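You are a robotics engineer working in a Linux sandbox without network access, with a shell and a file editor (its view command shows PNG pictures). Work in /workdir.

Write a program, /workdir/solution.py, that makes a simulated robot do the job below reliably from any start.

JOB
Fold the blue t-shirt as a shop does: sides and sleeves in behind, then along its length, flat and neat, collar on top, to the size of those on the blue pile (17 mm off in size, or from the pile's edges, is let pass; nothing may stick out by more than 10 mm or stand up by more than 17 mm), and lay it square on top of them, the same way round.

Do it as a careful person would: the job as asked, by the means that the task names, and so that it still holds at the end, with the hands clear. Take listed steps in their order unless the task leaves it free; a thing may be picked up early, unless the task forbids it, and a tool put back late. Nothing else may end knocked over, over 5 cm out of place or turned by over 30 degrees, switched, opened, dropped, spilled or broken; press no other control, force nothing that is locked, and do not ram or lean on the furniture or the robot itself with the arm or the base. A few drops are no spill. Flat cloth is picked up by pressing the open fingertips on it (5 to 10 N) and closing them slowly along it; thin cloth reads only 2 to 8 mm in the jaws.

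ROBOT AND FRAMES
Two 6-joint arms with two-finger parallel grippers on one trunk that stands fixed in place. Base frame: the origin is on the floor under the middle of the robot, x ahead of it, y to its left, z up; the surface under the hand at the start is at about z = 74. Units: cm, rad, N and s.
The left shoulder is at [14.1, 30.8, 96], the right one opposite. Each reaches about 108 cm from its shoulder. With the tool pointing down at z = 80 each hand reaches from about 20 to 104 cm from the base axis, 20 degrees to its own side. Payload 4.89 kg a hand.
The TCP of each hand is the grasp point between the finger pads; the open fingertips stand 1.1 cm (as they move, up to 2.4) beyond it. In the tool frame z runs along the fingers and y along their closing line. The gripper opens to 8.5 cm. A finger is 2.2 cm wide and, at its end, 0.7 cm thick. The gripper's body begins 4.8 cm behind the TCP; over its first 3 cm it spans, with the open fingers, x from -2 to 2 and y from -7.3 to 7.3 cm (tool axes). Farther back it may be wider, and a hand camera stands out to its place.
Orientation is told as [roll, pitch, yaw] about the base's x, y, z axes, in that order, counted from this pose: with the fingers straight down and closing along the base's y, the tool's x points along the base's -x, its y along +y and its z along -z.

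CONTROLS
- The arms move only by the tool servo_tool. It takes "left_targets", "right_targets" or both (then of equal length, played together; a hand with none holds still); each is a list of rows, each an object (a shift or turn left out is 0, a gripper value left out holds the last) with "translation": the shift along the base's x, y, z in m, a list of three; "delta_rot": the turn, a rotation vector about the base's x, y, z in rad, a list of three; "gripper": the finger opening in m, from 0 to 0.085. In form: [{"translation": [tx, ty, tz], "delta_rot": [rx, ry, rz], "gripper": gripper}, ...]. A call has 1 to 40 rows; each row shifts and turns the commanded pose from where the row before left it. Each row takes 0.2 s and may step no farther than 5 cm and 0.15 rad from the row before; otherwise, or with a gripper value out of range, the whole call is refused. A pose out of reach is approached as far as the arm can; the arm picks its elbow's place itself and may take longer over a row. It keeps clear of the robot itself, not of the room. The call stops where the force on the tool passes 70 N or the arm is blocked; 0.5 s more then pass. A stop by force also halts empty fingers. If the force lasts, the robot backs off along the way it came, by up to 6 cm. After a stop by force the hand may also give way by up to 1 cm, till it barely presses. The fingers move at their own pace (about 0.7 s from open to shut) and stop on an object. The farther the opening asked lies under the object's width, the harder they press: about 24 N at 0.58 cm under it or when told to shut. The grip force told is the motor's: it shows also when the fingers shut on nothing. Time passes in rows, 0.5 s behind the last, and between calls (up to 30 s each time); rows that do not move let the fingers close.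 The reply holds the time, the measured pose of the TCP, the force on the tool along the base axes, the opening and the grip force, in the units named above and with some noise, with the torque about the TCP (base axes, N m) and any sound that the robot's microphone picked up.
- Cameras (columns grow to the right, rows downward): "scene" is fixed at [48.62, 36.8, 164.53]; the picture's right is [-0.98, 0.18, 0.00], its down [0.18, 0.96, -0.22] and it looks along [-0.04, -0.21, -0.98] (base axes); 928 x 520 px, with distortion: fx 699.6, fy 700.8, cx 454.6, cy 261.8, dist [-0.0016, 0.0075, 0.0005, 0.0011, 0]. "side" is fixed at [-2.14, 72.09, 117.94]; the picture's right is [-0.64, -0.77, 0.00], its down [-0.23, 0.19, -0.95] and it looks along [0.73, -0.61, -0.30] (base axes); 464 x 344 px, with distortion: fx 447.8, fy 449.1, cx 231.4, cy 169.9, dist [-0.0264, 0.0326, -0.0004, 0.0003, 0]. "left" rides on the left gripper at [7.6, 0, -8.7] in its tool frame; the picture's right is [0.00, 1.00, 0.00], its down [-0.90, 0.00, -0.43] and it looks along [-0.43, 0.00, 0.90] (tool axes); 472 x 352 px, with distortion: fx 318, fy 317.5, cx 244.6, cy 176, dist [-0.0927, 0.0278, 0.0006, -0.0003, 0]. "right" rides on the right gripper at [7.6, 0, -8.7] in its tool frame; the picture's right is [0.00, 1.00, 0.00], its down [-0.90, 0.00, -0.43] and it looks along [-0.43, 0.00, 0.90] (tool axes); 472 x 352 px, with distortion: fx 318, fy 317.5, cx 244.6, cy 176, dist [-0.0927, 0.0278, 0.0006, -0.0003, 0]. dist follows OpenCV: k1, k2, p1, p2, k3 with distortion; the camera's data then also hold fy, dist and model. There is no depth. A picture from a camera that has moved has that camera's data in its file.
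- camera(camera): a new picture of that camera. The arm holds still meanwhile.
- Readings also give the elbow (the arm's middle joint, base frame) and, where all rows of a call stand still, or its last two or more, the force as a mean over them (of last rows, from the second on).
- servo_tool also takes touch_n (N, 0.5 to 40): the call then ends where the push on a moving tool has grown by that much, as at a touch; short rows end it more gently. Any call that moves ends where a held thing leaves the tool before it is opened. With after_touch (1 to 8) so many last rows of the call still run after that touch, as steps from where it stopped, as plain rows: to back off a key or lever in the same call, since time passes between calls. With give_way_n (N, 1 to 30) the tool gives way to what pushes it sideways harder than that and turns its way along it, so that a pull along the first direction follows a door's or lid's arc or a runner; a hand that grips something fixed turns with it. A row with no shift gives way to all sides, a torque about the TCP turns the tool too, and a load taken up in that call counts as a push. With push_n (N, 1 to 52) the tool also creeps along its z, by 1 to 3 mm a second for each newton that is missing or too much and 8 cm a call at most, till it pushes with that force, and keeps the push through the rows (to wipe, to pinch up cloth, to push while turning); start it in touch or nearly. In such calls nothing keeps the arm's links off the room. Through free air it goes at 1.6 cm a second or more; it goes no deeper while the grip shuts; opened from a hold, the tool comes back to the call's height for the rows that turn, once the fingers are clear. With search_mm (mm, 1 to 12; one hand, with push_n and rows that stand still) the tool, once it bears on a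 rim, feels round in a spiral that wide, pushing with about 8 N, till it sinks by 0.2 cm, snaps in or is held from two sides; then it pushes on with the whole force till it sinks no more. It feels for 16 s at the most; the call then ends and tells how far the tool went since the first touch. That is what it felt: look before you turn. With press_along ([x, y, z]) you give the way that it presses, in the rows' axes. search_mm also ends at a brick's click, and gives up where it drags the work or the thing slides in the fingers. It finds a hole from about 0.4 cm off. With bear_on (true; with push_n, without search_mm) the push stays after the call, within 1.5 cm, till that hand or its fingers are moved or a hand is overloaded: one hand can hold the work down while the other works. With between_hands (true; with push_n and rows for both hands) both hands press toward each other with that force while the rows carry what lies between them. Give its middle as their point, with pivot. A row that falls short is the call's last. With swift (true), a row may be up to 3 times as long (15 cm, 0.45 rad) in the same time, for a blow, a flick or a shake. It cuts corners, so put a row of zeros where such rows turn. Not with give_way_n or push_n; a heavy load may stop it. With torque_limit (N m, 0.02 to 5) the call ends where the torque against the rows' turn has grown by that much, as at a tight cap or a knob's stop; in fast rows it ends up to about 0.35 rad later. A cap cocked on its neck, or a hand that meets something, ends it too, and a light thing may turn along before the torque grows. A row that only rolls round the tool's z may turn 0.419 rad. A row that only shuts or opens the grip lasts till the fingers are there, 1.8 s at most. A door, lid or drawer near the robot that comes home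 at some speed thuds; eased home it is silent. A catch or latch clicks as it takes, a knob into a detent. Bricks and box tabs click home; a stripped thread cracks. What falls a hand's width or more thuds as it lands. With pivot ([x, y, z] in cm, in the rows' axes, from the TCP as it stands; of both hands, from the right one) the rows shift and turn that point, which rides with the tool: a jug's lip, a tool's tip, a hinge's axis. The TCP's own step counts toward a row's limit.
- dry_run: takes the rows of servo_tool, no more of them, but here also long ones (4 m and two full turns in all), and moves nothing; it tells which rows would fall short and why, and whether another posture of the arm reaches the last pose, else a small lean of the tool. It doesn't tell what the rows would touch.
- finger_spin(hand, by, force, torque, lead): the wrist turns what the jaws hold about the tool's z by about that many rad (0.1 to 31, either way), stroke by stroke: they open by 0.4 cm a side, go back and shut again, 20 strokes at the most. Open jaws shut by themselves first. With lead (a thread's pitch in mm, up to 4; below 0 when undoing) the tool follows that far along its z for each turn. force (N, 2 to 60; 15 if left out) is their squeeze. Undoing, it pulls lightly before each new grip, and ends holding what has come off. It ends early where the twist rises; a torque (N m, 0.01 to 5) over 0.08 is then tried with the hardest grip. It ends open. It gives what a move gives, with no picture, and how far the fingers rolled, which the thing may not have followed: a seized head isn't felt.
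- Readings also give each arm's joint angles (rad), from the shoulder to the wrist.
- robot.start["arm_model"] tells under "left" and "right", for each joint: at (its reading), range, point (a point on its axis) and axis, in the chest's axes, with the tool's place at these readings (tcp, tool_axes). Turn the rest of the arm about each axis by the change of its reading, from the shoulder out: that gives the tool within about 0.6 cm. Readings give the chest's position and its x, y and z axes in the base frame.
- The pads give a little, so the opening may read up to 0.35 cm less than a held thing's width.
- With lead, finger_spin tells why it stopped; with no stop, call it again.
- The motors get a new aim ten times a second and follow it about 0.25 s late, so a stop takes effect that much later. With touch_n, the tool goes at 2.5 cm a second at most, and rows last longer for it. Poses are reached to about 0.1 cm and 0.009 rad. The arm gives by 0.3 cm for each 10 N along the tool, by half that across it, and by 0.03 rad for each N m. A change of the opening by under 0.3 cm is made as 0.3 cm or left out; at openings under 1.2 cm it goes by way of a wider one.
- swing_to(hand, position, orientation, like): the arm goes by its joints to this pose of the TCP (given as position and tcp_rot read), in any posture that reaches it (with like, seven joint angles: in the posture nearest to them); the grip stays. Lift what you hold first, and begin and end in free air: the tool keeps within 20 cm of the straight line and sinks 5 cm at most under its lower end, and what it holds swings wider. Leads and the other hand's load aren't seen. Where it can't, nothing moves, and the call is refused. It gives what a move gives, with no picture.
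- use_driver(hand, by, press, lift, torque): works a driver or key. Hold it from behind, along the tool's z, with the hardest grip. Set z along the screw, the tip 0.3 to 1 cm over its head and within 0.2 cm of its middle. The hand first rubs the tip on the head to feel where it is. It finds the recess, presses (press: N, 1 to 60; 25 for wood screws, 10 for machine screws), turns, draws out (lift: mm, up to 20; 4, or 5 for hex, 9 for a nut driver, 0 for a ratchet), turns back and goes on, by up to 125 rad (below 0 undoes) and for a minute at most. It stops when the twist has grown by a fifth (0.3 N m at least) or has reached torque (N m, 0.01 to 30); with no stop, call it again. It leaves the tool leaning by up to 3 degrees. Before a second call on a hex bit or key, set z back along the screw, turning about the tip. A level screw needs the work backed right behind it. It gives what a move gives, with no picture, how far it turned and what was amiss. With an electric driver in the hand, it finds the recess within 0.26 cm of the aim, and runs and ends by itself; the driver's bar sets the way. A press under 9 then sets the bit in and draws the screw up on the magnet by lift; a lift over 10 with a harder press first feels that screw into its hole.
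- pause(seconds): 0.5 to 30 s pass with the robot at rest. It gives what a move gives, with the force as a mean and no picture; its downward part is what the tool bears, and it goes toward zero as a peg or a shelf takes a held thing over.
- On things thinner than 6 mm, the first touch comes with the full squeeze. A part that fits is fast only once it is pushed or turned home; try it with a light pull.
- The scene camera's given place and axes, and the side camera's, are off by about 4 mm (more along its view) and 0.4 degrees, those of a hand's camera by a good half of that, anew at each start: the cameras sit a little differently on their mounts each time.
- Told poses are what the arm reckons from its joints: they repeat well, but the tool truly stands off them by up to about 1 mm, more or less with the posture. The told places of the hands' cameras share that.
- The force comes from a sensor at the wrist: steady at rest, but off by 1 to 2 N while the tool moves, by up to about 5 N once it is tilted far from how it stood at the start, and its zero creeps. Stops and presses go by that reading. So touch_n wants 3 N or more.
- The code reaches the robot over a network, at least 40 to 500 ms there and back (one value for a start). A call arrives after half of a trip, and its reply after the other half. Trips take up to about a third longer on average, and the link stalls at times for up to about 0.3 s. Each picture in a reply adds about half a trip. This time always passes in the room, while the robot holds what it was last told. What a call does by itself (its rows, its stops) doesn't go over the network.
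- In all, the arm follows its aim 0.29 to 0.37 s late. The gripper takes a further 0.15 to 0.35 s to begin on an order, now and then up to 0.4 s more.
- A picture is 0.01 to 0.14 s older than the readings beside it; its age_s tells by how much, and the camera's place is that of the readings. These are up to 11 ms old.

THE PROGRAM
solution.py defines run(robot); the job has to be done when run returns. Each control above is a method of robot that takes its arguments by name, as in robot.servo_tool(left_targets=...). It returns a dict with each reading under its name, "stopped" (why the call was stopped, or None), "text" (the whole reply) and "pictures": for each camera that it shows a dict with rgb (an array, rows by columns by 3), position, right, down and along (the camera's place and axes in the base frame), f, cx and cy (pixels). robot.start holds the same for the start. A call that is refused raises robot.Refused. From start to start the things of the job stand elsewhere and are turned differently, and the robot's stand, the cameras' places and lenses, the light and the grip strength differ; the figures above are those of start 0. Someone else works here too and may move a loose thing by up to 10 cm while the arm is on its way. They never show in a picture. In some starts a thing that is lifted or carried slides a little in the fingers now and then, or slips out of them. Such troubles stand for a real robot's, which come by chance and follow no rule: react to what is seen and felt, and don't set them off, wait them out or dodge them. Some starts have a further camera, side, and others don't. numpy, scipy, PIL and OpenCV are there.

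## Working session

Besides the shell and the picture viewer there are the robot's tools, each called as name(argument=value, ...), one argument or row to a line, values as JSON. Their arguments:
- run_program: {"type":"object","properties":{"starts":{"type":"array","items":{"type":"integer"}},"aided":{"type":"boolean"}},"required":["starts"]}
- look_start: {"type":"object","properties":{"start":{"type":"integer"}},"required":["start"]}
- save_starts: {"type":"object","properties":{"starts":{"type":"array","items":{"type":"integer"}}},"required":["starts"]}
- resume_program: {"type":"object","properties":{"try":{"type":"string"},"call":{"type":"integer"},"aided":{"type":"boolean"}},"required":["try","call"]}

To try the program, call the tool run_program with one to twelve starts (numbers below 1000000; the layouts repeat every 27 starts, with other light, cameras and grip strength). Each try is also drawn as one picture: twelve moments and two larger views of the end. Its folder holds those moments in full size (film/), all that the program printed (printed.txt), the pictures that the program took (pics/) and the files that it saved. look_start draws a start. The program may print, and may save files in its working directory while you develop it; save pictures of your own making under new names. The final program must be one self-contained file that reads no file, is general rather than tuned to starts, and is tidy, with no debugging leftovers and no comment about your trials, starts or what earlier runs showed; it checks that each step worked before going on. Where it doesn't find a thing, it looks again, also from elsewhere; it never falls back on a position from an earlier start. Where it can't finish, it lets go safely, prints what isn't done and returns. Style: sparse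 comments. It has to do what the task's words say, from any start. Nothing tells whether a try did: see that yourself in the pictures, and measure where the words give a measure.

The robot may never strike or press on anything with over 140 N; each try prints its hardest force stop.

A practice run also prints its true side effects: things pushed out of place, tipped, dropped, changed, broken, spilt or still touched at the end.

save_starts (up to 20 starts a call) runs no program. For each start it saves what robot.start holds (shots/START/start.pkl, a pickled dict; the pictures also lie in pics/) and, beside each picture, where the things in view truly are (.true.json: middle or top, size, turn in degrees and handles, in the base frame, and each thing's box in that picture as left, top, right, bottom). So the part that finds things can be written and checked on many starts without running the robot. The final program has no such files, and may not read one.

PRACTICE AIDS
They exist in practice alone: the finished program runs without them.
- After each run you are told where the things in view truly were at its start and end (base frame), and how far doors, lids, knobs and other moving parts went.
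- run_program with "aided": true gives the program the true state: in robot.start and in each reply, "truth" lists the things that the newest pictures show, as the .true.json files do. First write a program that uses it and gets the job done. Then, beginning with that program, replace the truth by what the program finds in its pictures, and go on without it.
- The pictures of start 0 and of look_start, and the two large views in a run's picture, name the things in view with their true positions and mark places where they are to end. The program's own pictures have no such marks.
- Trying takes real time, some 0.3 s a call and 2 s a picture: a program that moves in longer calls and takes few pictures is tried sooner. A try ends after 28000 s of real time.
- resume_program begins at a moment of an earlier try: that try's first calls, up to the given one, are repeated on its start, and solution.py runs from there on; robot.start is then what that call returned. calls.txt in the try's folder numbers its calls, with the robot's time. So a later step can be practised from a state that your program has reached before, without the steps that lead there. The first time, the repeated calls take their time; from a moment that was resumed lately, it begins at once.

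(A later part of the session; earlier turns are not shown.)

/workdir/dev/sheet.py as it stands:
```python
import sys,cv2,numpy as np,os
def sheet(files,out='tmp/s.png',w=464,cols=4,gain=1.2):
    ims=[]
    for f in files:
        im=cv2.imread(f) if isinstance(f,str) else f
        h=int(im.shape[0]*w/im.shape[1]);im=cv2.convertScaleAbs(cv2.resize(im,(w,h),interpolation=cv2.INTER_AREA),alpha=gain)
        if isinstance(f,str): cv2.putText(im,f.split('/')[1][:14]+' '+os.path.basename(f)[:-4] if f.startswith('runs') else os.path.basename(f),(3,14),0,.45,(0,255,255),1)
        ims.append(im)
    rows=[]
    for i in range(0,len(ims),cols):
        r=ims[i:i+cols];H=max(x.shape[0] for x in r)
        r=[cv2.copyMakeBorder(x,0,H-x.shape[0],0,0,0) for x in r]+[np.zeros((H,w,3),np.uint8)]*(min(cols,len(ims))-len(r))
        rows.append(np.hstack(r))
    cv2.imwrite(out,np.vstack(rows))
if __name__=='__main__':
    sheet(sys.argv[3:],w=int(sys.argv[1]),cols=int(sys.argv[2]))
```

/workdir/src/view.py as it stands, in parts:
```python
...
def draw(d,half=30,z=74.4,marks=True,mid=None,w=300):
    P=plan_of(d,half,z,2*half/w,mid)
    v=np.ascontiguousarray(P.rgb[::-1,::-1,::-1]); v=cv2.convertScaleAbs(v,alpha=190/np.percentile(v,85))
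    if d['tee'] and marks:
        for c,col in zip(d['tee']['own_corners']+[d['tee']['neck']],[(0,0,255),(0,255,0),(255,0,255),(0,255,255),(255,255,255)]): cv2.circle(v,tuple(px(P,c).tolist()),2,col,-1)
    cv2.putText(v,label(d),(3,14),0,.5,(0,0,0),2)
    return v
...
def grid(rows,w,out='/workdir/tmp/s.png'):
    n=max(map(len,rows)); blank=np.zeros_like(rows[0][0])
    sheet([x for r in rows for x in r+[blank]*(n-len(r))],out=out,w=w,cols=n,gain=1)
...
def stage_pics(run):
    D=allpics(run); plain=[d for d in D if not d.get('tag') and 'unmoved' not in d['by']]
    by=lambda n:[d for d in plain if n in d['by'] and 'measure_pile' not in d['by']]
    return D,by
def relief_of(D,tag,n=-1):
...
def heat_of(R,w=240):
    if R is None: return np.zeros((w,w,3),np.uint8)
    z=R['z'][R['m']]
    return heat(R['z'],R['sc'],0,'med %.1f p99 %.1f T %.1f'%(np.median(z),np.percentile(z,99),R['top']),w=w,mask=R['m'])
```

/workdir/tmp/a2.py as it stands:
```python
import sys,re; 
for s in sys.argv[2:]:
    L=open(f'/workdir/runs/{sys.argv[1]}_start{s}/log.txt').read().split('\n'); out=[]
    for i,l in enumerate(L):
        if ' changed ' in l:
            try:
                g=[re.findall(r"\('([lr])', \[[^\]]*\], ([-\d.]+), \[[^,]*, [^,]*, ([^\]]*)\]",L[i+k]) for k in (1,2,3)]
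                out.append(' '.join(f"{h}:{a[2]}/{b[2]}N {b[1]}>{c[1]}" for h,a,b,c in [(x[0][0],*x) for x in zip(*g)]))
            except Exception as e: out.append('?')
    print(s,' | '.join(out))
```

```bash
cd /workdir; for s in 81 85 87 90 92 94 96 106 89 104 84 83; do echo == $s; grep -v "^\[....\] #" runs/017_start$s/log.txt | grep -v -E "survey|changed|relief|\] pile|kept|slide|edge, spot" | cut -c1-170; done | head -330
```

```text
== 81
[  20] layout 0 {}
[  26] spread 0 335.6 [] 0 None 22.25
[ 310] span 28.95 1 False
[ 478] spread 1 1185.52 [0.93, 0.82, 0.8] 0.93 None 11.65
[ 478] flat? 29.48 42.24 [0.79, 0.85, 0.89, 0.99, 0.96, 0.9] [19.97, 20.59] 1185.52
[ 647] span 28.84 -1 True
[ 758] spread 2 1388.36 [0.94, 0.74, 0.71] 0.94 None 10.05
[ 758] flat? 31.24 43.81 [0.93, 0.98, 1.01, 1.02, 1.0, 0.94] [19.78, 21.82] 1388.36
[ 758] beyond 1 [7.8, 10.64]
[ 884] beyond 1 [-1.05, -1.02]
[ 884] first crease 0.0 -1.38
[ 884] beyond -1 [6.25, 11.64]
[1015] beyond -1 [-0.0, -0.6]
[1032] strip [60.68, -0.95] -0.79 17.8 43.64
[1247] package [46.68, -1.45] -177.97 18.82 22.36 [-0.92, -3.4] 0.92 0.39
[1247] off stage -51.19 -14.27 -3.06 26.59
[1389] package [49.43, 13.59] 3.12 18.34 22.62 [-0.87, -3.44] 0.9 0.56
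[1389] off stage -36.82 -9.74 0.07 26.35
[1505] package [54.55, 51.12] 8.93 18.46 22.62 [-0.92, -3.44] 0.89 0.69
[1505] off stage -0.08 -0.12 -0.04 26.41
[1705] on pile [-0.53, -0.17] 0.5 19.6 21.78 [-0.67, 0.16] 1.56
== 85
[  19] layout 4 {'FIRST': -1, 'LENGTH_ALLOWANCE': 2.3, 'DRAG.offset': 0}
[  24] spread 0 336.4 [] 0 None 12.93
[ 354] span 27.71 1 False
[ 475] spread 1 1196.68 [0.93, 0.84, 0.84] 0.93 None 8.85
[ 475] flat? 29.63 42.94 [0.83, 0.87, 0.92, 1.01, 0.95, 0.88] [18.36, 20.6] 1196.68
[ 671] span 25.8 -1 True
[ 791] spread 2 1421.0 [0.94, 0.78, 0.77] 0.94 None 7.48
[ 791] flat? 30.23 43.99 [0.93, 0.98, 1.02, 1.04, 0.99, 0.95] [24.25, 23.78] 1421.0
[ 791] beyond -1 [6.97, 14.29]
[ 912] beyond -1 [-0.09, 0.03]
[ 912] first crease -0.0 0.4
[ 912] beyond 1 [6.82, 15.22]
[1044] beyond 1 [-0.39, -0.19]
[1057] strip [68.87, -0.11] 1.29 16.61 44.04
[1252] package [54.54, -0.23] -178.74 17.51 22.85 [0.36, -3.57] 0.93 0.43
[1252] off stage -21.64 -13.4 3.11 26.36
[1424] package [63.7, 13.21] -9.19 17.26 22.93 [0.49, -3.89] 0.94 0.24
[1424] off stage -8.26 -4.33 0.15 26.23
[1510] package [68.15, 21.49] 2.76 17.23 22.91 [0.58, -3.8] 0.94 0.27
[1510] off stage 0.07 0.22 -0.06 26.22
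[1603] package [68.16, 21.54] 0.39 17.3 22.93 [0.6, -3.73] 0.94 0.2
[1604] off stage 0.15 0.01 -0.01 26.25
[1789] on pile [-0.35, -0.15] -1.13 19.01 22.73 [-0.0, -0.06] 0.87
== 87
[  21] layout 6 {'LENGTH_ALLOWANCE': 1.0, 'DRAG.tilt': 0.3}
[  27] spread 0 338.0 [] 0 None 18.44
[ 320] span 28.38 1 False
[ 452] spread 1 1247.04 [0.93, 0.8, 0.79] 0.93 None 11.05
[ 452] flat? 30.26 42.45 [0.83, 0.88, 0.93, 1.0, 0.96, 0.92] [19.46, 21.14] 1247.04
[ 657] span 28.5 -1 True
[ 797] spread 2 1386.44 [0.94, 0.83, 0.8] 0.94 None -0.72
[ 858] spread 3 1335.08 [0.94, 0.84, 0.76] 0.94 None 8.25
[ 858] flat? 31.83 40.4 [0.86, 0.9, 0.93, 0.94, 0.95, 0.88] [24.13, 22.4] 1335.08
[1060] span 30.41 -1 True
[1176] spread 4 1400.6 [0.95, 0.81, 0.75] 0.95 None 9.25
[1176] flat? 31.85 43.26 [0.92, 0.96, 0.98, 1.0, 0.99, 0.95] [20.0, 23.08] 1400.6
[1176] beyond 1 [7.95, 11.07]
[1288] beyond 1 [-0.11, -0.97]
[1288] first crease -0.02 -0.56
[1288] beyond -1 [7.63, 12.64]
[1419] beyond -1 [-0.13, -0.13]
[1434] strip [65.28, -7.28] -2.94 17.43 43.24
[1607] package [51.71, -7.06] 176.66 18.64 21.88 [0.16, -2.59] 0.91 0.27
[1607] off stage -15.71 4.66 2.91 26.44
[1779] package [51.49, 4.19] -22.41 18.31 22.03 [-0.12, -2.76] 0.89 0.61
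[1779] off stage -5.16 1.26 0.1 26.27
[1855] package [51.67, 9.42] -16.1 18.36 22.05 [-0.08, -2.76] 0.9 0.6
[1856] off stage -0.02 0.0 -0.01 26.3
[2010] on pile [0.01, -0.42] 1.02 19.13 22.03 [0.53, -0.25] 1.35
== 90
[  19] layout 9 {'SIDE_ALLOWANCE': 0.0}
[  25] spread 0 337.0 [] 0 None 11.22
[ 476] span 28.24 1 False
[ 637] spread 1 1186.24 [0.94, 0.82, 0.8] 0.94 None 17.65
[ 637] flat? 29.63 41.01 [0.82, 0.87, 0.91, 0.96, 0.92, 0.85] [19.9, 21.3] 1186.24
[ 753] span 30.31 -1 True
[ 899] spread 2 1406.52 [0.98, 0.75] 0.98 None 6.63
[ 899] flat? 32.2 43.11 [0.93, 0.97, 1.01, 1.01, 0.98, 0.94] [18.78, 23.63] 1406.52
[ 899] beyond 1 [7.57, 9.21]
[1050] beyond 1 [-0.3, -0.67]
[1050] first crease -0.02 0.07
[1050] beyond -1 [7.21, 12.92]
[1187] beyond -1 [0.83, 0.13]
[1206] strip [47.7, 0.35] 0.4 17.6 43.23
[1420] package [33.09, -0.25] -179.69 18.5 22.77 [-0.7, -2.85] 0.91 0.7
[1420] off stage -57.9 -10.72 3.09 26.87
[1592] package [37.36, 14.95] -12.95 18.37 22.94 [-1.04, -2.87] 0.87 0.96
[1593] off stage -42.56 -7.21 0.18 26.8
[1733] package [46.63, 57.12] -1.21 18.41 22.87 [-1.04, -2.94] 0.88 1.02
[1733] off stage -0.01 -0.01 -0.03 26.77
[1927] on pile [-0.48, -0.04] 2.1 19.4 22.83 [-0.04, -0.02] 1.59
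== 92
[  19] layout 11 {'FIRST': -1, 'SIDE_ALLOWANCE': 0.0, 'DRAG.offset': 0}
[  24] spread 0 347.76 [] 0 None 9.06
[ 290] span 28.81 1 False
[ 399] spread 1 1223.04 [0.92, 0.84, 0.8] 0.92 None 10.65
[ 399] flat? 29.98 43.32 [0.84, 0.9, 0.94, 1.02, 0.96, 0.85] [18.99, 21.35] 1223.04
[ 538] span 28.82 -1 True
[ 653] spread 2 1390.24 [0.97, 0.76] 0.97 None 9.45
[ 653] flat? 31.34 43.99 [0.95, 0.99, 1.03, 1.03, 1.0, 0.96] [21.78, 17.46] 1390.24
[ 653] beyond -1 [6.68, 8.11]
[ 780] beyond -1 [-0.25, 0.62]
[ 780] first crease -0.02 -0.22
[ 780] beyond 1 [6.97, 13.39]
[ 935] beyond 1 [-0.61, -1.4]
[ 953] strip [65.96, -1.52] -5.16 16.78 43.9
[1153] package [52.25, -0.12] 173.99 17.81 22.62 [-0.77, -3.44] 0.92 0.46
[1154] off stage -44.91 16.52 3.02 26.55
[1295] package [49.95, 15.0] -15.5 17.89 22.7 [-0.86, -3.47] 0.9 0.77
[1295] off stage -30.64 10.91 0.05 26.59
[1412] package [46.26, 47.16] -12.03 17.95 22.83 [-0.85, -3.51] 0.9 0.74
[1412] off stage -0.05 0.38 -0.02 26.61
[1601] on pile [-0.15, 0.03] 3.84 18.78 21.91 [0.24, 0.51] 1.56
== 94
[  21] layout 13 {'DRAG.offset': 0}
[  26] spread 0 334.0 [] 0 None 18.52
[ 354] span 28.77 1 False
[ 484] spread 1 1204.48 [0.93, 0.84, 0.83] 0.93 None 5.15
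[ 484] flat? 29.75 43.29 [0.84, 0.89, 0.94, 1.01, 0.95, 0.86] [17.93, 20.07] 1204.48
[ 642] span 30.01 -1 True
[ 758] spread 2 1437.32 [0.97, 0.75, 0.73] 0.97 None 4.15
[ 758] flat? 31.62 43.16 [0.92, 0.96, 1.0, 1.0, 0.98, 0.94] [24.37, 23.17] 1437.32
[ 758] beyond 1 [7.77, 14.55]
[ 893] beyond 1 [-0.23, -1.04]
[ 893] first crease -0.02 -0.52
[ 893] beyond -1 [7.78, 12.86]
[1032] beyond -1 [-0.19, -0.32]
[1049] strip [74.69, -8.33] -2.54 16.93 43.15
[1242] package [59.12, -8.12] 179.97 18.0 23.41 [-0.52, -3.1] 0.93 0.18
[1242] off stage -16.7 1.83 2.8 26.11
[1406] package [61.97, 3.46] -21.83 18.03 22.82 [-0.69, -2.76] 0.92 0.22
[1406] off stage -4.82 0.64 0.04 26.13
[1496] package [62.73, 8.0] -18.44 17.88 23.03 [-0.59, -2.7] 0.92 0.27
[1496] off stage -0.33 -0.11 -0.02 26.06
[1699] on pile [-0.3, -0.03] 3.56 18.4 22.86 [0.11, 0.15] 0.73
== 96
[  22] layout 15 {'FIRST': -1, 'DRAG.tilt': 0.3}
[  27] spread 0 338.12 [] 0 None 13.94
[ 309] span 28.42 1 False
[ 419] spread 1 1180.96 [0.92, 0.84, 0.81] 0.92 None 23.15
[ 419] flat? 29.39 42.69 [0.83, 0.88, 0.92, 1.01, 0.96, 0.83] [18.67, 20.65] 1180.96
[ 604] trouble the shirt slipped from the fingers or the arm was stopped
[ 612] spread 2 1003.8 [0.78, 0.77, 0.76] 0.77 None 22.75
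[ 797] span 46.03 1 False
[ 877] spread 3 1059.24 [0.94, 0.81, 0.71] 0.94 None 32.78
[ 877] flat? 31.63 31.77 [0.71, 0.71, 0.72, 0.73, 0.74, 0.75] [25.4, 22.31] 1059.24
[1039] span 29.71 -1 True
[1147] spread 4 1381.12 [0.95, 0.84, 0.74] 0.95 None 19.35
[1147] flat? 31.6 42.72 [0.91, 0.95, 1.0, 0.99, 0.98, 0.94] [19.33, 24.07] 1381.12
[1147] beyond -1 [7.95, 14.79]
[1264] beyond -1 [0.04, 0.07]
[1264] first crease 0.0 0.01
[1264] beyond 1 [8.2, 10.75]
[1399] beyond 1 [-0.38, -1.03]
[1409] strip [65.06, -17.13] -0.78 16.81 43.33
[1611] package [49.48, -16.92] -179.87 16.8 23.59 [-0.29, -2.2] 0.93 0.22
[1611] off stage -12.21 10.45 3.07 26.03
[1782] package [42.84, -7.69] -6.07 17.33 23.79 [-0.57, -2.5] 0.91 0.27
[1783] off stage -3.23 3.14 0.03 26.29
[1861] package [40.13, -4.57] -3.88 17.46 23.84 [-0.55, -2.49] 0.92 0.3
[1861] off stage -0.26 0.33 -0.01 26.37
[1979] on pile [0.36, -0.15] 2.03 17.83 22.92 [1.08, 0.13] 1.04
== 106
[  21] layout 25 {'FIRST': -1, 'DRAG.height': 5}
[  26] spread 0 328.52 [] 0 None 19.39
[ 293] span 27.69 1 False
[ 412] spread 1 1155.28 [0.94, 0.83, 0.82] 0.94 None 12.05
[ 412] flat? 29.38 41.54 [0.8, 0.85, 0.89, 0.98, 0.92, 0.84] [18.17, 20.95] 1155.28
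[ 549] span 27.17 -1 True
[ 671] spread 2 1362.2 [0.97, 0.82, 0.75] 0.97 None 10.45
[ 671] flat? 30.51 42.4 [0.91, 0.95, 0.99, 0.99, 0.97, 0.92] [20.29, 23.35] 1362.2
[ 671] beyond -1 [7.06, 14.2]
[ 802] beyond -1 [-0.41, -0.27]
[ 802] first crease 0.01 0.43
[ 802] beyond 1 [6.72, 11.17]
[ 932] beyond 1 [-1.3, -1.26]
[ 949] strip [56.9, -0.25] 0.82 16.21 43.08
[1150] package [42.95, -0.44] -177.36 17.23 21.54 [-0.13, -3.66] 0.89 0.48
[1150] off stage -43.53 24.33 2.67 25.3
[1314] package [41.87, 15.04] -25.81 17.24 21.62 [-0.2, -3.54] 0.9 0.46
[1314] off stage -29.9 16.91 0.02 25.3
[1437] package [39.02, 49.15] -23.88 17.3 21.65 [-0.12, -3.56] 0.9 0.44
[1437] off stage -0.04 0.16 -0.01 25.31
[1673] on pile [0.39, -0.03] -0.42 19.39 21.87 [0.06, 0.0] 0.9
== 89
[  23] layout 8 {'FIRST': -1, 'LENGTH_ALLOWANCE': 1.0}
[  29] spread 0 338.0 [] 0 None 19.42
[ 334] span 29.17 1 False
[ 477] spread 1 1162.96 [0.85, 0.81, 0.8] 0.85 None 10.65
[ 644] span 28.63 -1 True
[ 811] spread 2 1344.6 [0.87, 0.82, 0.82] 0.87 None -1.23
[ 875] spread 3 1253.88 [0.95, 0.82, 0.82] 0.95 None 7.65
[ 875] flat? 30.21 41.35 [0.78, 0.85, 0.92, 0.98, 0.94, 0.91] [24.28, 20.03] 1253.88
[1044] trouble the shirt slipped from the fingers or the arm was stopped
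[1056] spread 4 1212.44 [0.82, 0.74, 0.73] 0.82 None 1.67
[1240] span 30.32 -1 True
[1356] spread 5 1275.8 [0.87, 0.84, 0.78] 0.87 None 8.45
[1356] flat? 28.46 40.88 [0.86, 0.89, 0.91, 0.93, 0.93, 0.92] [28.04, 19.61] 1275.8
[1475] span 22.99 1 False
[1558] spread 6 1123.24 [0.83, 0.83, 0.77] 0.83 None 5.05
[1697] span 30.41 1 True
[1785] spread 7 1331.2 [0.91, 0.82, 0.79] 0.91 None 12.25
[1785] flat? 28.52 43.4 [0.92, 0.98, 0.99, 1.02, 0.98, 0.93] [23.36, 19.67] 1331.2
[1877] span 43.5 1 False
[1963] spread 8 1045.24 [0.91, 0.83, 0.82] 0.91 None 23.45
[2058] span 26.11 -1 True
[2153] spread 9 1280.92 [0.93, 0.82, 0.8] 0.93 [62.23, -6.29] 4.34
[2153] flat? 31.37 41.29 [0.92, 0.95, 0.97, 0.93, 0.92, 0.9] [21.04, 17.88] 1280.92
[2276] span 29.72 1 True
[2349] spread 10 1256.6 [0.93, 0.79, 0.79] 0.93 None 10.65
[2349] flat? 30.86 43.79 [0.84, 0.96, 1.03, 1.01, 0.98, 0.93] [16.93, 18.33] 1256.6
[2496] span 30.28 1 True
[2575] spread 11 1340.44 [0.96, 0.82, 0.74] 0.96 None 9.05
[2575] flat? 31.48 42.53 [0.92, 0.95, 1.0, 1.0, 0.96, 0.93] [17.23, 22.94] 1340.44
[2575] beyond -1 [7.76, 14.32]
[2677] beyond -1 [-0.43, -1.07]
[2677] first crease 0.03 0.31
[2677] beyond 1 [7.65, 7.49]
[2801] beyond 1 [-0.37, 0.29]
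[2833] strip [59.37, -1.16] -174.43 17.71 42.92
[3104] package [72.63, -0.14] 6.78 18.53 22.31 [-0.08, -4.0] 0.88 0.85
[3104] off stage -52.03 21.71 -0.1 26.87
[3283] package [49.53, 51.42] -0.58 18.3 22.1 [0.03, -3.96] 0.89 0.88
[3283] off stage -0.05 -0.4 0.04 26.76
[3516] on pile [-0.23, -0.71] -4.88 19.75 22.03 [0.55, -0.57] 2.07
== 104
[  20] layout 23 {'SIDE_ALLOWANCE': 0.0, 'LENGTH_ALLOWANCE': 2.3, 'DRAG.height': 5}
[  25] spread 0 335.08 [] 0 None 17.28
[ 318] span 27.27 1 False
[ 430] spread 1 1166.64 [0.91, 0.82, 0.82] 0.91 None 10.05
[ 430] flat? 29.55 41.77 [0.81, 0.86, 0.9, 0.98, 0.92, 0.85] [17.06, 21.38] 1166.64
[ 624] span 25.58 -1 True
[ 740] spread 2 1285.16 [0.97, 0.83, 0.74] 0.97 None 8.45
[ 740] flat? 30.4 42.5 [0.91, 0.94, 0.99, 0.99, 0.97, 0.93] [18.2, 18.4] 1285.16
[ 740] beyond 1 [6.45, 8.64]
[ 871] beyond 1 [-1.17, -1.78]
[ 872] first crease -0.03 -0.34
[ 872] beyond -1 [6.03, 7.69]
[1011] beyond -1 [0.44, -0.09]
[1026] strip [69.27, -0.34] -0.04 18.0 42.4
[1227] package [53.74, -0.45] -177.37 18.04 23.12 [-0.91, -2.83] 0.87 1.5
[1227] off stage -16.82 -36.98 -2.65 26.15
[1399] package [63.29, 12.34] 31.77 18.18 23.19 [-0.87, -2.72] 0.86 1.45
[1399] off stage -10.62 -22.25 -0.02 26.22
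[1494] package [76.91, 32.81] 30.61 18.22 23.13 [-0.85, -2.7] 0.85 1.62
[1494] again: the folded shirt isn't of the pile's size and shape
[1498] spread 0 408.92 [] 0 [75.05, 30.55] 24.49
[1823] span 28.65 1 False
[1936] spread 1 729.48 [0.79, 0.78] 0.79 None 20.65
[2055] span 35.29 1 False
[2124] spread 2 1271.32 [0.91, 0.75, 0.74] 0.91 [71.1, 5.14] 9.05
[2124] flat? 27.39 42.54 [0.94, 0.97, 1.0, 0.95, 0.94, 0.88] [24.38, 19.13] 1271.32
[2210] spread 3 1279.96 [0.88, 0.76, 0.74] 0.88 [71.17, 4.47] 9.35
[2210] flat? 27.92 42.91 [0.94, 0.97, 1.01, 0.95, 0.95, 0.89] [24.46, 19.01] 1279.96
[2287] trouble the shirt slipped from the fingers or the arm was stopped
[2292] spread 4 1009.8 [0.78, 0.77, 0.64] 0.78 [71.89, -2.0] 10.25
[2433] span 47.23 1 False
[2503] spread 5 945.92 [0.74, 0.71] 0.74 [76.95, 3.88] 19.19
[2616] trouble the shirt slipped from the fingers or the arm was stopped
[2625] spread 6 935.56 [0.77, 0.74] 0.77 [71.42, 0.43] 16.45
[2710] span 47.08 1 False
[2857] spread 7 984.96 [0.76, 0.75] 0.75 [77.19, 4.74] 18.86
[3029] trouble the shirt slipped from the fingers or the arm was stopped
[3038] spread 8 966.28 [0.8, 0.77, 0.72] 0.8 [72.61, 1.78] 16.83
[3205] span 47.26 1 False
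[3314] spread 9 999.36 [0.77, 0.73] 0.77 [76.29, 4.46] 18.16
[3494] span 30.98 1 False
[3573] spread 10 1219.08 [0.89, 0.82, 0.81] 0.89 None 10.85
[3573] flat? 29.64 43.09 [0.79, 0.84, 0.87, 0.94, 1.0, 0.96] [22.65, 21.68] 1219.08
[3690] span 25.56 -1 True
[3772] spread 11 1291.0 [0.94, 0.87, 0.77] 0.94 None 7.05
[3772] flat? 30.82 42.21 [0.88, 0.91, 0.96, 0.96, 0.97, 0.93] [18.98, 19.61] 1291.0
[3772] beyond 1 [6.5, 9.24]
[3855] beyond 1 [-0.9, -1.56]
[3855] first crease -0.04 -0.11
[3855] beyond -1 [6.92, 8.91]
[3941] beyond -1 [-0.19, -0.01]
[3955] strip [67.78, 0.1] 0.57 18.0 42.13
[4074] package [53.28, 0.32] -178.28 18.52 22.16 [-0.67, -1.63] 0.93 0.49
[4074] off stage -15.77 -36.94 -2.64 26.41
[4198] package [63.17, 13.14] 31.03 18.52 22.32 [-0.66, -1.72] 0.93 0.17
[4199] off stage -9.76 -21.9 -0.01 26.41
[4271] package [77.01, 32.58] 31.19 18.48 22.42 [-0.66, -1.67] 0.92 0.43
[4271] off stage -0.04 -0.09 -0.01 26.37
[4435] on pile [0.1, -0.13] 0.46 19.92 21.58 [-0.16, 0.21] 1.12
== 84
[  18] layout 3 {'LENGTH_ALLOWANCE': 2.3}
[  22] spread 0 337.16 [] 0 None 19.91
[ 329] span 27.52 1 False
[ 449] spread 1 1178.64 [0.92, 0.82, 0.81] 0.92 None 12.85
[ 449] flat? 29.24 41.95 [0.82, 0.87, 0.92, 0.99, 0.93, 0.88] [18.07, 20.74] 1178.64
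[ 602] span 26.97 -1 True
[ 725] spread 2 1411.48 [0.96, 0.8, 0.74] 0.96 None 10.67
[ 725] flat? 30.33 43.27 [0.92, 0.96, 1.0, 1.01, 0.99, 0.95] [24.74, 22.66] 1411.48
[ 725] beyond 1 [6.97, 16.07]
[ 864] beyond 1 [-0.51, -0.42]
[ 864] first crease 0.0 -0.81
[ 864] beyond -1 [6.81, 13.38]
[1003] beyond -1 [-0.53, -0.35]
[1017] strip [56.32, 0.1] -1.6 17.12 43.35
[1200] package [41.92, -0.35] -178.91 19.1 22.51 [-1.35, -3.46] 0.84 2.25
[1200] again: the folded shirt isn't of the pile's size and shape
[1202] spread 0 414.2 [] 0 [45.34, 1.13] 6.77
[1401] trouble the shirt slipped from the fingers or the arm was stopped
[1408] spread 1 415.0 [] 0 [43.59, 3.38] 6.05
[1561] span 27.95 1 False
[1699] spread 2 736.68 [0.95, 0.76, 0.74] 0.95 None 24.65
[1818] span 22.89 -1 True
[1921] spread 3 1146.4 [0.96, 0.8, 0.68] 0.96 None 11.05
[1921] flat? 26.81 43.03 [0.93, 0.96, 0.99, 1.01, 0.97, 0.92] [18.13, 13.3] 1146.4
[2003] span 25.42 -1 True
[2091] spread 4 1278.04 [0.96, 0.76] 0.96 None 10.85
[2091] flat? 29.11 42.98 [0.93, 0.95, 0.97, 1.0, 0.98, 0.92] [18.04, 21.16] 1278.04
[2163] span 27.23 -1 True
[2239] spread 5 1299.24 [0.96, 0.87, 0.82] 0.96 None 9.45
[2239] flat? 31.25 42.72 [0.92, 0.94, 0.96, 0.99, 0.98, 0.92] [17.83, 18.4] 1299.24
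[2239] beyond 1 [7.3, 8.83]
[2349] beyond 1 [-0.69, -0.56]
[2349] first crease -0.01 -0.47
[2349] beyond -1 [7.1, 8.29]
[2475] beyond -1 [-0.43, 0.16]
[2492] strip [55.55, -0.04] 1.32 17.51 43.48
[2631] package [40.7, -0.48] -177.75 20.14 23.32 [1.34, -3.79] 0.89 0.36
[2631] again: the folded shirt isn't of the pile's size and shape
[2634] spread 0 430.84 [] 0 [44.52, -1.7] 4.82
[2781] trouble the shirt slipped from the fingers or the arm was stopped
[2791] spread 1 427.52 [] 0 [44.58, -2.11] 4.37
```

```bash
cd /workdir; cat > tmp/a1.py <<'E'
import sys; sys.path.insert(0,'/workdir/src')
from view import *
run=sys.argv[1]; S=list(map(int,sys.argv[2:])); rows=[]; w=200
for s in S:
    D,by=stage_pics(f'{run}_start{s}'); z=np.zeros((w,w,3),np.uint8)
    T=lambda tag:[d for d in D if d.get('tag')==tag]
    row=[draw(by('spread')[-1],27,w=w),draw(by('fold_sides')[-1],23,w=w,marks=False) if by('fold_sides') else z,heat_of(relief_of(D,'fold_sides'),w)]
    for tag,zz in (('fold_length',75.5),('line_up',75.5),('check',81.7)):
        row+=[draw(T(tag)[-3],15,zz,w=w,marks=False) if T(tag) else z,heat_of(relief_of(D,tag),w)]
    rows.append(row)
for k in range(0,len(rows),6): grid(rows[k:k+6],w,f'/workdir/tmp/s{k//6+1}.png')
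E
python3 tmp/a1.py 017 81 85 87 90 92 94 96 106 89 104 84 83; python3 tmp/a2.py 017 81 85 87 90 92 94 96 106 89 104 84 83 | cut -c1-900
```

```text
81 r:5.4/5.3N 0.21>0.32 l:8.4/7.2N 0.37>0.16 |  | l:5.6/5.5N 0.16>0.16 r:4.1/4.7N 0.28>0.23 |  | r:0.5/4.5N 0.23>0.23 l:1.8/9.3N 0.28>0.28 | l:-0.6/5.4N 0.21>0.21 r:0.5/4.4N 0.23>0.23 | l:0.6/8.0N 0.44>0.37 r:0.6/8.6N 0.39>0.39 | l:3.6/-0.8N 8.51>8.51 | l:4.2/-0.4N 8.51>8.51 | l:1.7/12.9N 0.71>0.71
85 r:5.7/6.4N 0.57>0.47 l:5.6/6.6N 0.6>0.31 |  | l:3.3/5.5N 0.73>0.36 r:4.0/5.7N 0.57>0.29 |  | l:0.5/4.1N 0.29>0.29 r:1.5/3.9N 0.39>0.36 | r:1.0/5.4N 0.36>0.31 l:0.0/2.6N 0.23>0.23 | l:0.2/7.1N 0.73>0.47 r:0.7/5.2N 0.65>0.6 | l:4.5/-0.7N 8.53>8.53 | l:3.6/0.2N 8.53>8.53 | l:3.5/0.3N 8.53>8.53 | l:-0.2/10.6N 0.68>0.6
87 r:6.1/6.0N 0.29>0.24 l:5.9/7.0N 0.79>0.29 |  | l:5.2/5.2N 0.24>0.24 r:1.9/4.8N 0.41>0.36 |  | r:3.1/-0.8N 8.52>8.52 | l:3.5/4.6N 0.17>0.17 r:5.4/5.6N 0.36>0.36 | l:0.4/5.1N 0.24>0.24 r:1.1/6.0N 0.24>0.24 | l:0.6/6.8N 0.19>0.19 r:0.7/4.6N 0.17>0.17 | l:-0.5/7.5N 0.55>0.31 r:0.3/4.2N 0.65>0.48 | l:4.4/-0.5N 8.52>8.52 | l:3.6/-0.3N 8.52>8.52 | l:0.8/8.4N 0.84>0.77
90 r:5.3/5.8N 0.25>0.37 l:10.6/6.6N 0.84>0.25 |  | l:5.6/5.4N 0.19>0.19 r:4.3/7.2N 0.19>0.19 | r:0.7/4.3N 0.25>0.25 l:1.6/7.2N 0.65>0.56 | l:0.9/6.7N 0.19>0.19 r:0.6/5.2N 0.31>0.31 | l:1.1/6.4N 0.47>0.47 r:0.4/8.8N 0.65>0.47 | l:3.5/0.2N 8.53>8.53 | l:3.3/-0.4N 8.53>8.53 | l:-0.2/13.7N 0.78>0.71
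92 r:5.4/7.0N 0.25>0.28 l:7.0/8.1N 0.85>0.25 |  | l:6.9/6.4N 0.25>0.25 r:3.4/5.6N 0.28>0.28 |  | l:1.1/5.5N 0.25>0.25 r:1.5/6.0N 0.2>0.2 | r:-0.1/5.4N 0.25>0.25 l:0.9/7.0N 0.53>0.55 | l:0.7/7.2N 0.47>0.45 r:-0.1/6.6N 0.68>0.47 | l:4.6/-0.1N 8.53>8.53 | l:3.7/0.3N 8.53>8.53 | l:0.0/15.5N 0.85>0.75
94 r:4.4/4.9N 0.48>0.28 l:5.3/5.6N 0.76>0.45 |  | l:4.6/6.6N 0.2>0.2 r:2.1/5.8N 0.25>0.2 |  | l:1.0/2.8N 0.25>0.25 r:-0.7/5.0N 0.31>0.28 | l:0.2/4.4N 0.2>0.2 r:-0.5/1.8N 0.2>0.2 | l:0.7/5.2N 0.36>0.36 r:-0.3/5.0N 0.48>0.45 | l:4.7/-0.3N 8.51>8.51 | l:2.9/-0.6N 8.51>8.51 | l:0.3/10.9N 0.64>0.67
96 r:6.0/6.7N 0.28>0.24 l:6.7/8.3N 0.6>0.28 |  | l:5.3/6.2N 0.71>0.0 r:3.4/5.1N 0.64>0.24 | r:3.8/5.9N 0.6>0.24 l:4.5/6.3N 0.24>0.32 |  | l:4.6/4.5N 0.24>0.24 r:4.3/4.2N 0.56>0.28 |  | l:0.6/5.2N 0.28>0.24 r:0.0/3.2N 0.24>0.2 | l:0.3/8.1N 0.32>0.28 r:1.6/7.9N 0.41>0.41 | l:0.1/7.0N 0.36>0.36 r:0.2/6.0N 0.84>0.71 | r:4.9/-0.5N 8.53>8.53 | r:3.4/-1.1N 8.53>8.53 | l:0.0/11.9N 0.71>0.64
106 r:4.9/7.2N 0.32>0.27 l:7.8/7.3N 0.32>0.32 |  | l:5.3/4.9N 0.35>0.35 r:2.6/5.8N 0.35>0.35 |  | l:0.2/4.1N 0.19>0.19 r:0.1/4.4N 0.24>0.24 | r:0.2/4.6N 0.32>0.32 l:1.3/8.4N 0.24>0.24 | l:2.2/8.7N 0.81>0.59 r:0.1/5.9N 0.49>0.43 | l:3.6/-0.4N 8.53>8.53 | l:3.3/0.0N 8.53>8.53 | l:0.9/14.4N 0.73>0.68
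89 r:5.3/6.6N 0.27>0.27 l:5.4/7.6N 0.27>0.27 |  | l:5.4/5.8N 0.2>0.2 r:5.3/5.4N 0.44>0.37 |  | l:3.5/0.2N 8.53>8.53 | l:4.7/6.8N 0.82>0.0 r:5.4/5.9N 0.41>0.41 | l:12.9/7.0N 0.31>0.31 r:2.5/4.8N 0.27>0.24 | l:3.3/5.7N 0.27>0.27 r:7.0/4.3N 0.27>0.27 |  | r:4.3/6.0N 0.31>0.27 l:7.0/7.2N 0.27>0.27 | r:3.9/5.5N 0.24>0.27 l:4.8/3.9N 0.27>0.24 |  | l:4.6/6.1N 0.24>0.24 r:3.6/4.7N 0.27>0.24 |  | l:4.8/7.1N 0.85>0.27 r:4.6/7.3N 0.75>0.24 |  | r:4.1/6.4N 0.24>0.2 l:3.7/4.7N 0.2>0.2 | l:0.8/4.2N 0.24>0.24 r:0.6/4.5N 0.27>0.27 | r:0.8/6.0N 0.24>0.24 l:0.9/5.3N 0.24>0.2 | r:0.3/11.7N 0.48>0.44 l:1.8/8.8N 0.61>0.51 | l:3.2/-0.8N 8.53>8.53 | l:0.9/13.2N 0.85>0.75
104 r:5.2/5.0N 0.31>0.31 l:7.6/5.4N 0.66>0.27 |  | l:5.1/7.7N 0.82>0.35 r:2.9/4.4N 0.31>0.31 |  | r:0.3/3.4N 0.31>0.27 l:1.2/8.3N 0.35>0.35 | l:0.4/5.1N 0.23>0.23 r:2.0/6.5N 0.39>0.23 | l:-0.5/5.4N 0.59>0.43 r:0.1/6.3N 0.43>0.43 | l:3.7/-0.2N 8.5>8.5 | l:4.3/-0.4N 8.5>8.5 | l:5.2/6.3N 0.66>0.31 r:11.4/9.6N 0.39>0.35 |  | r:2.2/4.9N 0.62>0.31 l:2.2/4.1N 0.31>0.35 |  | l:2.4/4.1N 0.0>4.02 r:4.8/5.5N 0.16>3.98 | l:1.6/3.4N 0.16>0.16 r:5.8/6.1N 0.2>0.16 | r:5.2/5.6N 0.23>0.31 l:5.5/5.6N 0.7>0.23 | r:3.4/4.4N 0.23>0.0 l:3.1/6.9N 0.7>0.23 | r:2.3/4.7N 0.23>0.35 l:5.3/5.9N 0.35>0.23 | r:1.8/4.6N 0.23>0.0 l:3.8/4.2N 0.74>0.23 | r:3.8/6.4N 0.2>0.35 l:6.7/6.4N 0.66>0.16 | r:2.4/4.1N 0.27>0.2 l:4.0/4.6N 0.62>0.27 |  | l:6.2/7.4N 0.7>0.23 r:6.1/7.5N 0.27>0.27 |  | r:0.2/4.6N 0.23>0.23 l:0.9/6.7N 0.39>0.39 | l:0.5/6.7N 0.43>0.23 r:2.1/7.0N 0.39>0.2 | l:0.1/6.8N 0.59>0.47 r:-0.2/5.4N 0.43>0.43 | l:5.2
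84 r:4.5/6.9N 0.28>0.36 l:7.1/6.7N 0.76>0.28 |  | l:6.3/9.2N 0.28>0.24 r:3.5/4.8N 0.32>0.32 |  | r:0.3/2.5N 0.28>0.28 l:1.3/3.6N 0.2>0.2 | l:0.9/5.7N 0.24>0.24 r:0.5/5.0N 0.2>0.2 | l:1.0/7.3N 0.36>0.36 r:0.8/5.4N 0.44>0.4 | r:11.8/10.3N 0.72>0.24 l:9.6/7.8N 0.24>0.0 | r:12.4/10.2N 0.48>0.28 l:10.0/8.9N 0.32>0.4 |  | l:2.9/5.2N 0.32>0.32 r:5.2/7.4N 0.28>0.28 |  | l:3.8/6.4N 0.28>0.28 r:7.3/8.8N 0.28>0.24 |  | l:3.8/6.8N 0.36>0.36 r:6.8/5.3N 0.24>0.24 |  | r:0.3/4.8N 0.24>0.2 l:1.3/8.6N 0.32>0.32 | l:0.8/5.2N 0.24>0.24 r:2.9/5.3N 0.32>0.28 | l:1.0/6.4N 0.6>0.44 r:0.2/8.5N 0.48>0.44 | r:12.3/10.6N 0.72>0.0 l:4.7/5.3N 0.88>0.0 | r:12.6/10.6N 0.68>0.28 l:3.5/6.3N 0.72>0.0 | r:12.6/9.0N 0.72>0.32 l:9.4/6.3N 0.32>0.0 | r:12.6/5.9N 0.28>0.8 l:9.4/9.9N 0.88>0.24 |  | r:3.4/4.6N 0.24>0.44 l:6.0/8.3N 0.84>0.24 |  | r:3.5/5.3N 0.16>0.24 l:3.4/6.3N 0.24>0.12 | l:4.6/6.4N 0.44>0.44 r:4.6/5.7N 0.4>0.4 
83 r:4.9/7.7N 0.53>0.4 l:5.9/5.5N 0.43>0.26 |  | l:4.6/6.0N 0.69>0.26 r:2.5/6.3N 0.23>0.23 |  | l:0.1/3.2N 0.33>0.26 r:0.1/3.9N 0.23>0.17 | r:0.9/3.8N 0.26>0.23 l:1.2/5.9N 0.49>0.49 | l:1.2/4.3N 0.63>0.53 r:1.4/6.1N 0.4>0.4 | r:3.8/0.1N 8.51>8.51 | r:11.7/9.6N 0.0>3.99 l:3.6/5.9N 0.59>3.99 | r:11.9/11.1N 0.73>0.26 l:4.5/5.8N 0.56>0.0 | l:2.5/3.8N 0.23>0.23 r:10.8/9.1N 0.2>0.2 |  | l:3.0/3.2N 0.26>0.26 r:3.3/4.0N 0.59>0.33 | l:1.6/2.8N 0.23>0.23 r:4.7/3.9N 0.17>0.17 |  | l:1.4/3.4N 0.2>0.2 r:2.1/5.5N 0.2>0.2 | r:0.9/3.1N 0.2>0.33 l:-0.5/4.0N 0.33>0.2 | r:3.9/4.4N 0.23>0.23 l:3.4/4.5N 0.43>0.23 |  | r:1.7/4.3N 0.23>0.26 l:2.0/4.9N 0.49>0.23 |  | r:3.8/6.0N 0.73>0.36 l:4.6/4.2N 0.63>0.36 |  | r:4.3/5.7N 0.26>0.36 l:6.0/4.6N 0.36>0.26 |  | r:4.1/4.7N 0.33>0.2 l:4.2/5.2N 0.2>0.33 |  | r:4.4/6.1N 0.56>0.26 l:8.9/8.1N 0.56>0.33 |  | l:2.7/4.1N 0.53>0.33 r:2.3/3.9N 0.23>0.23 |  | l:4.2/-0.1N 8.5
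```

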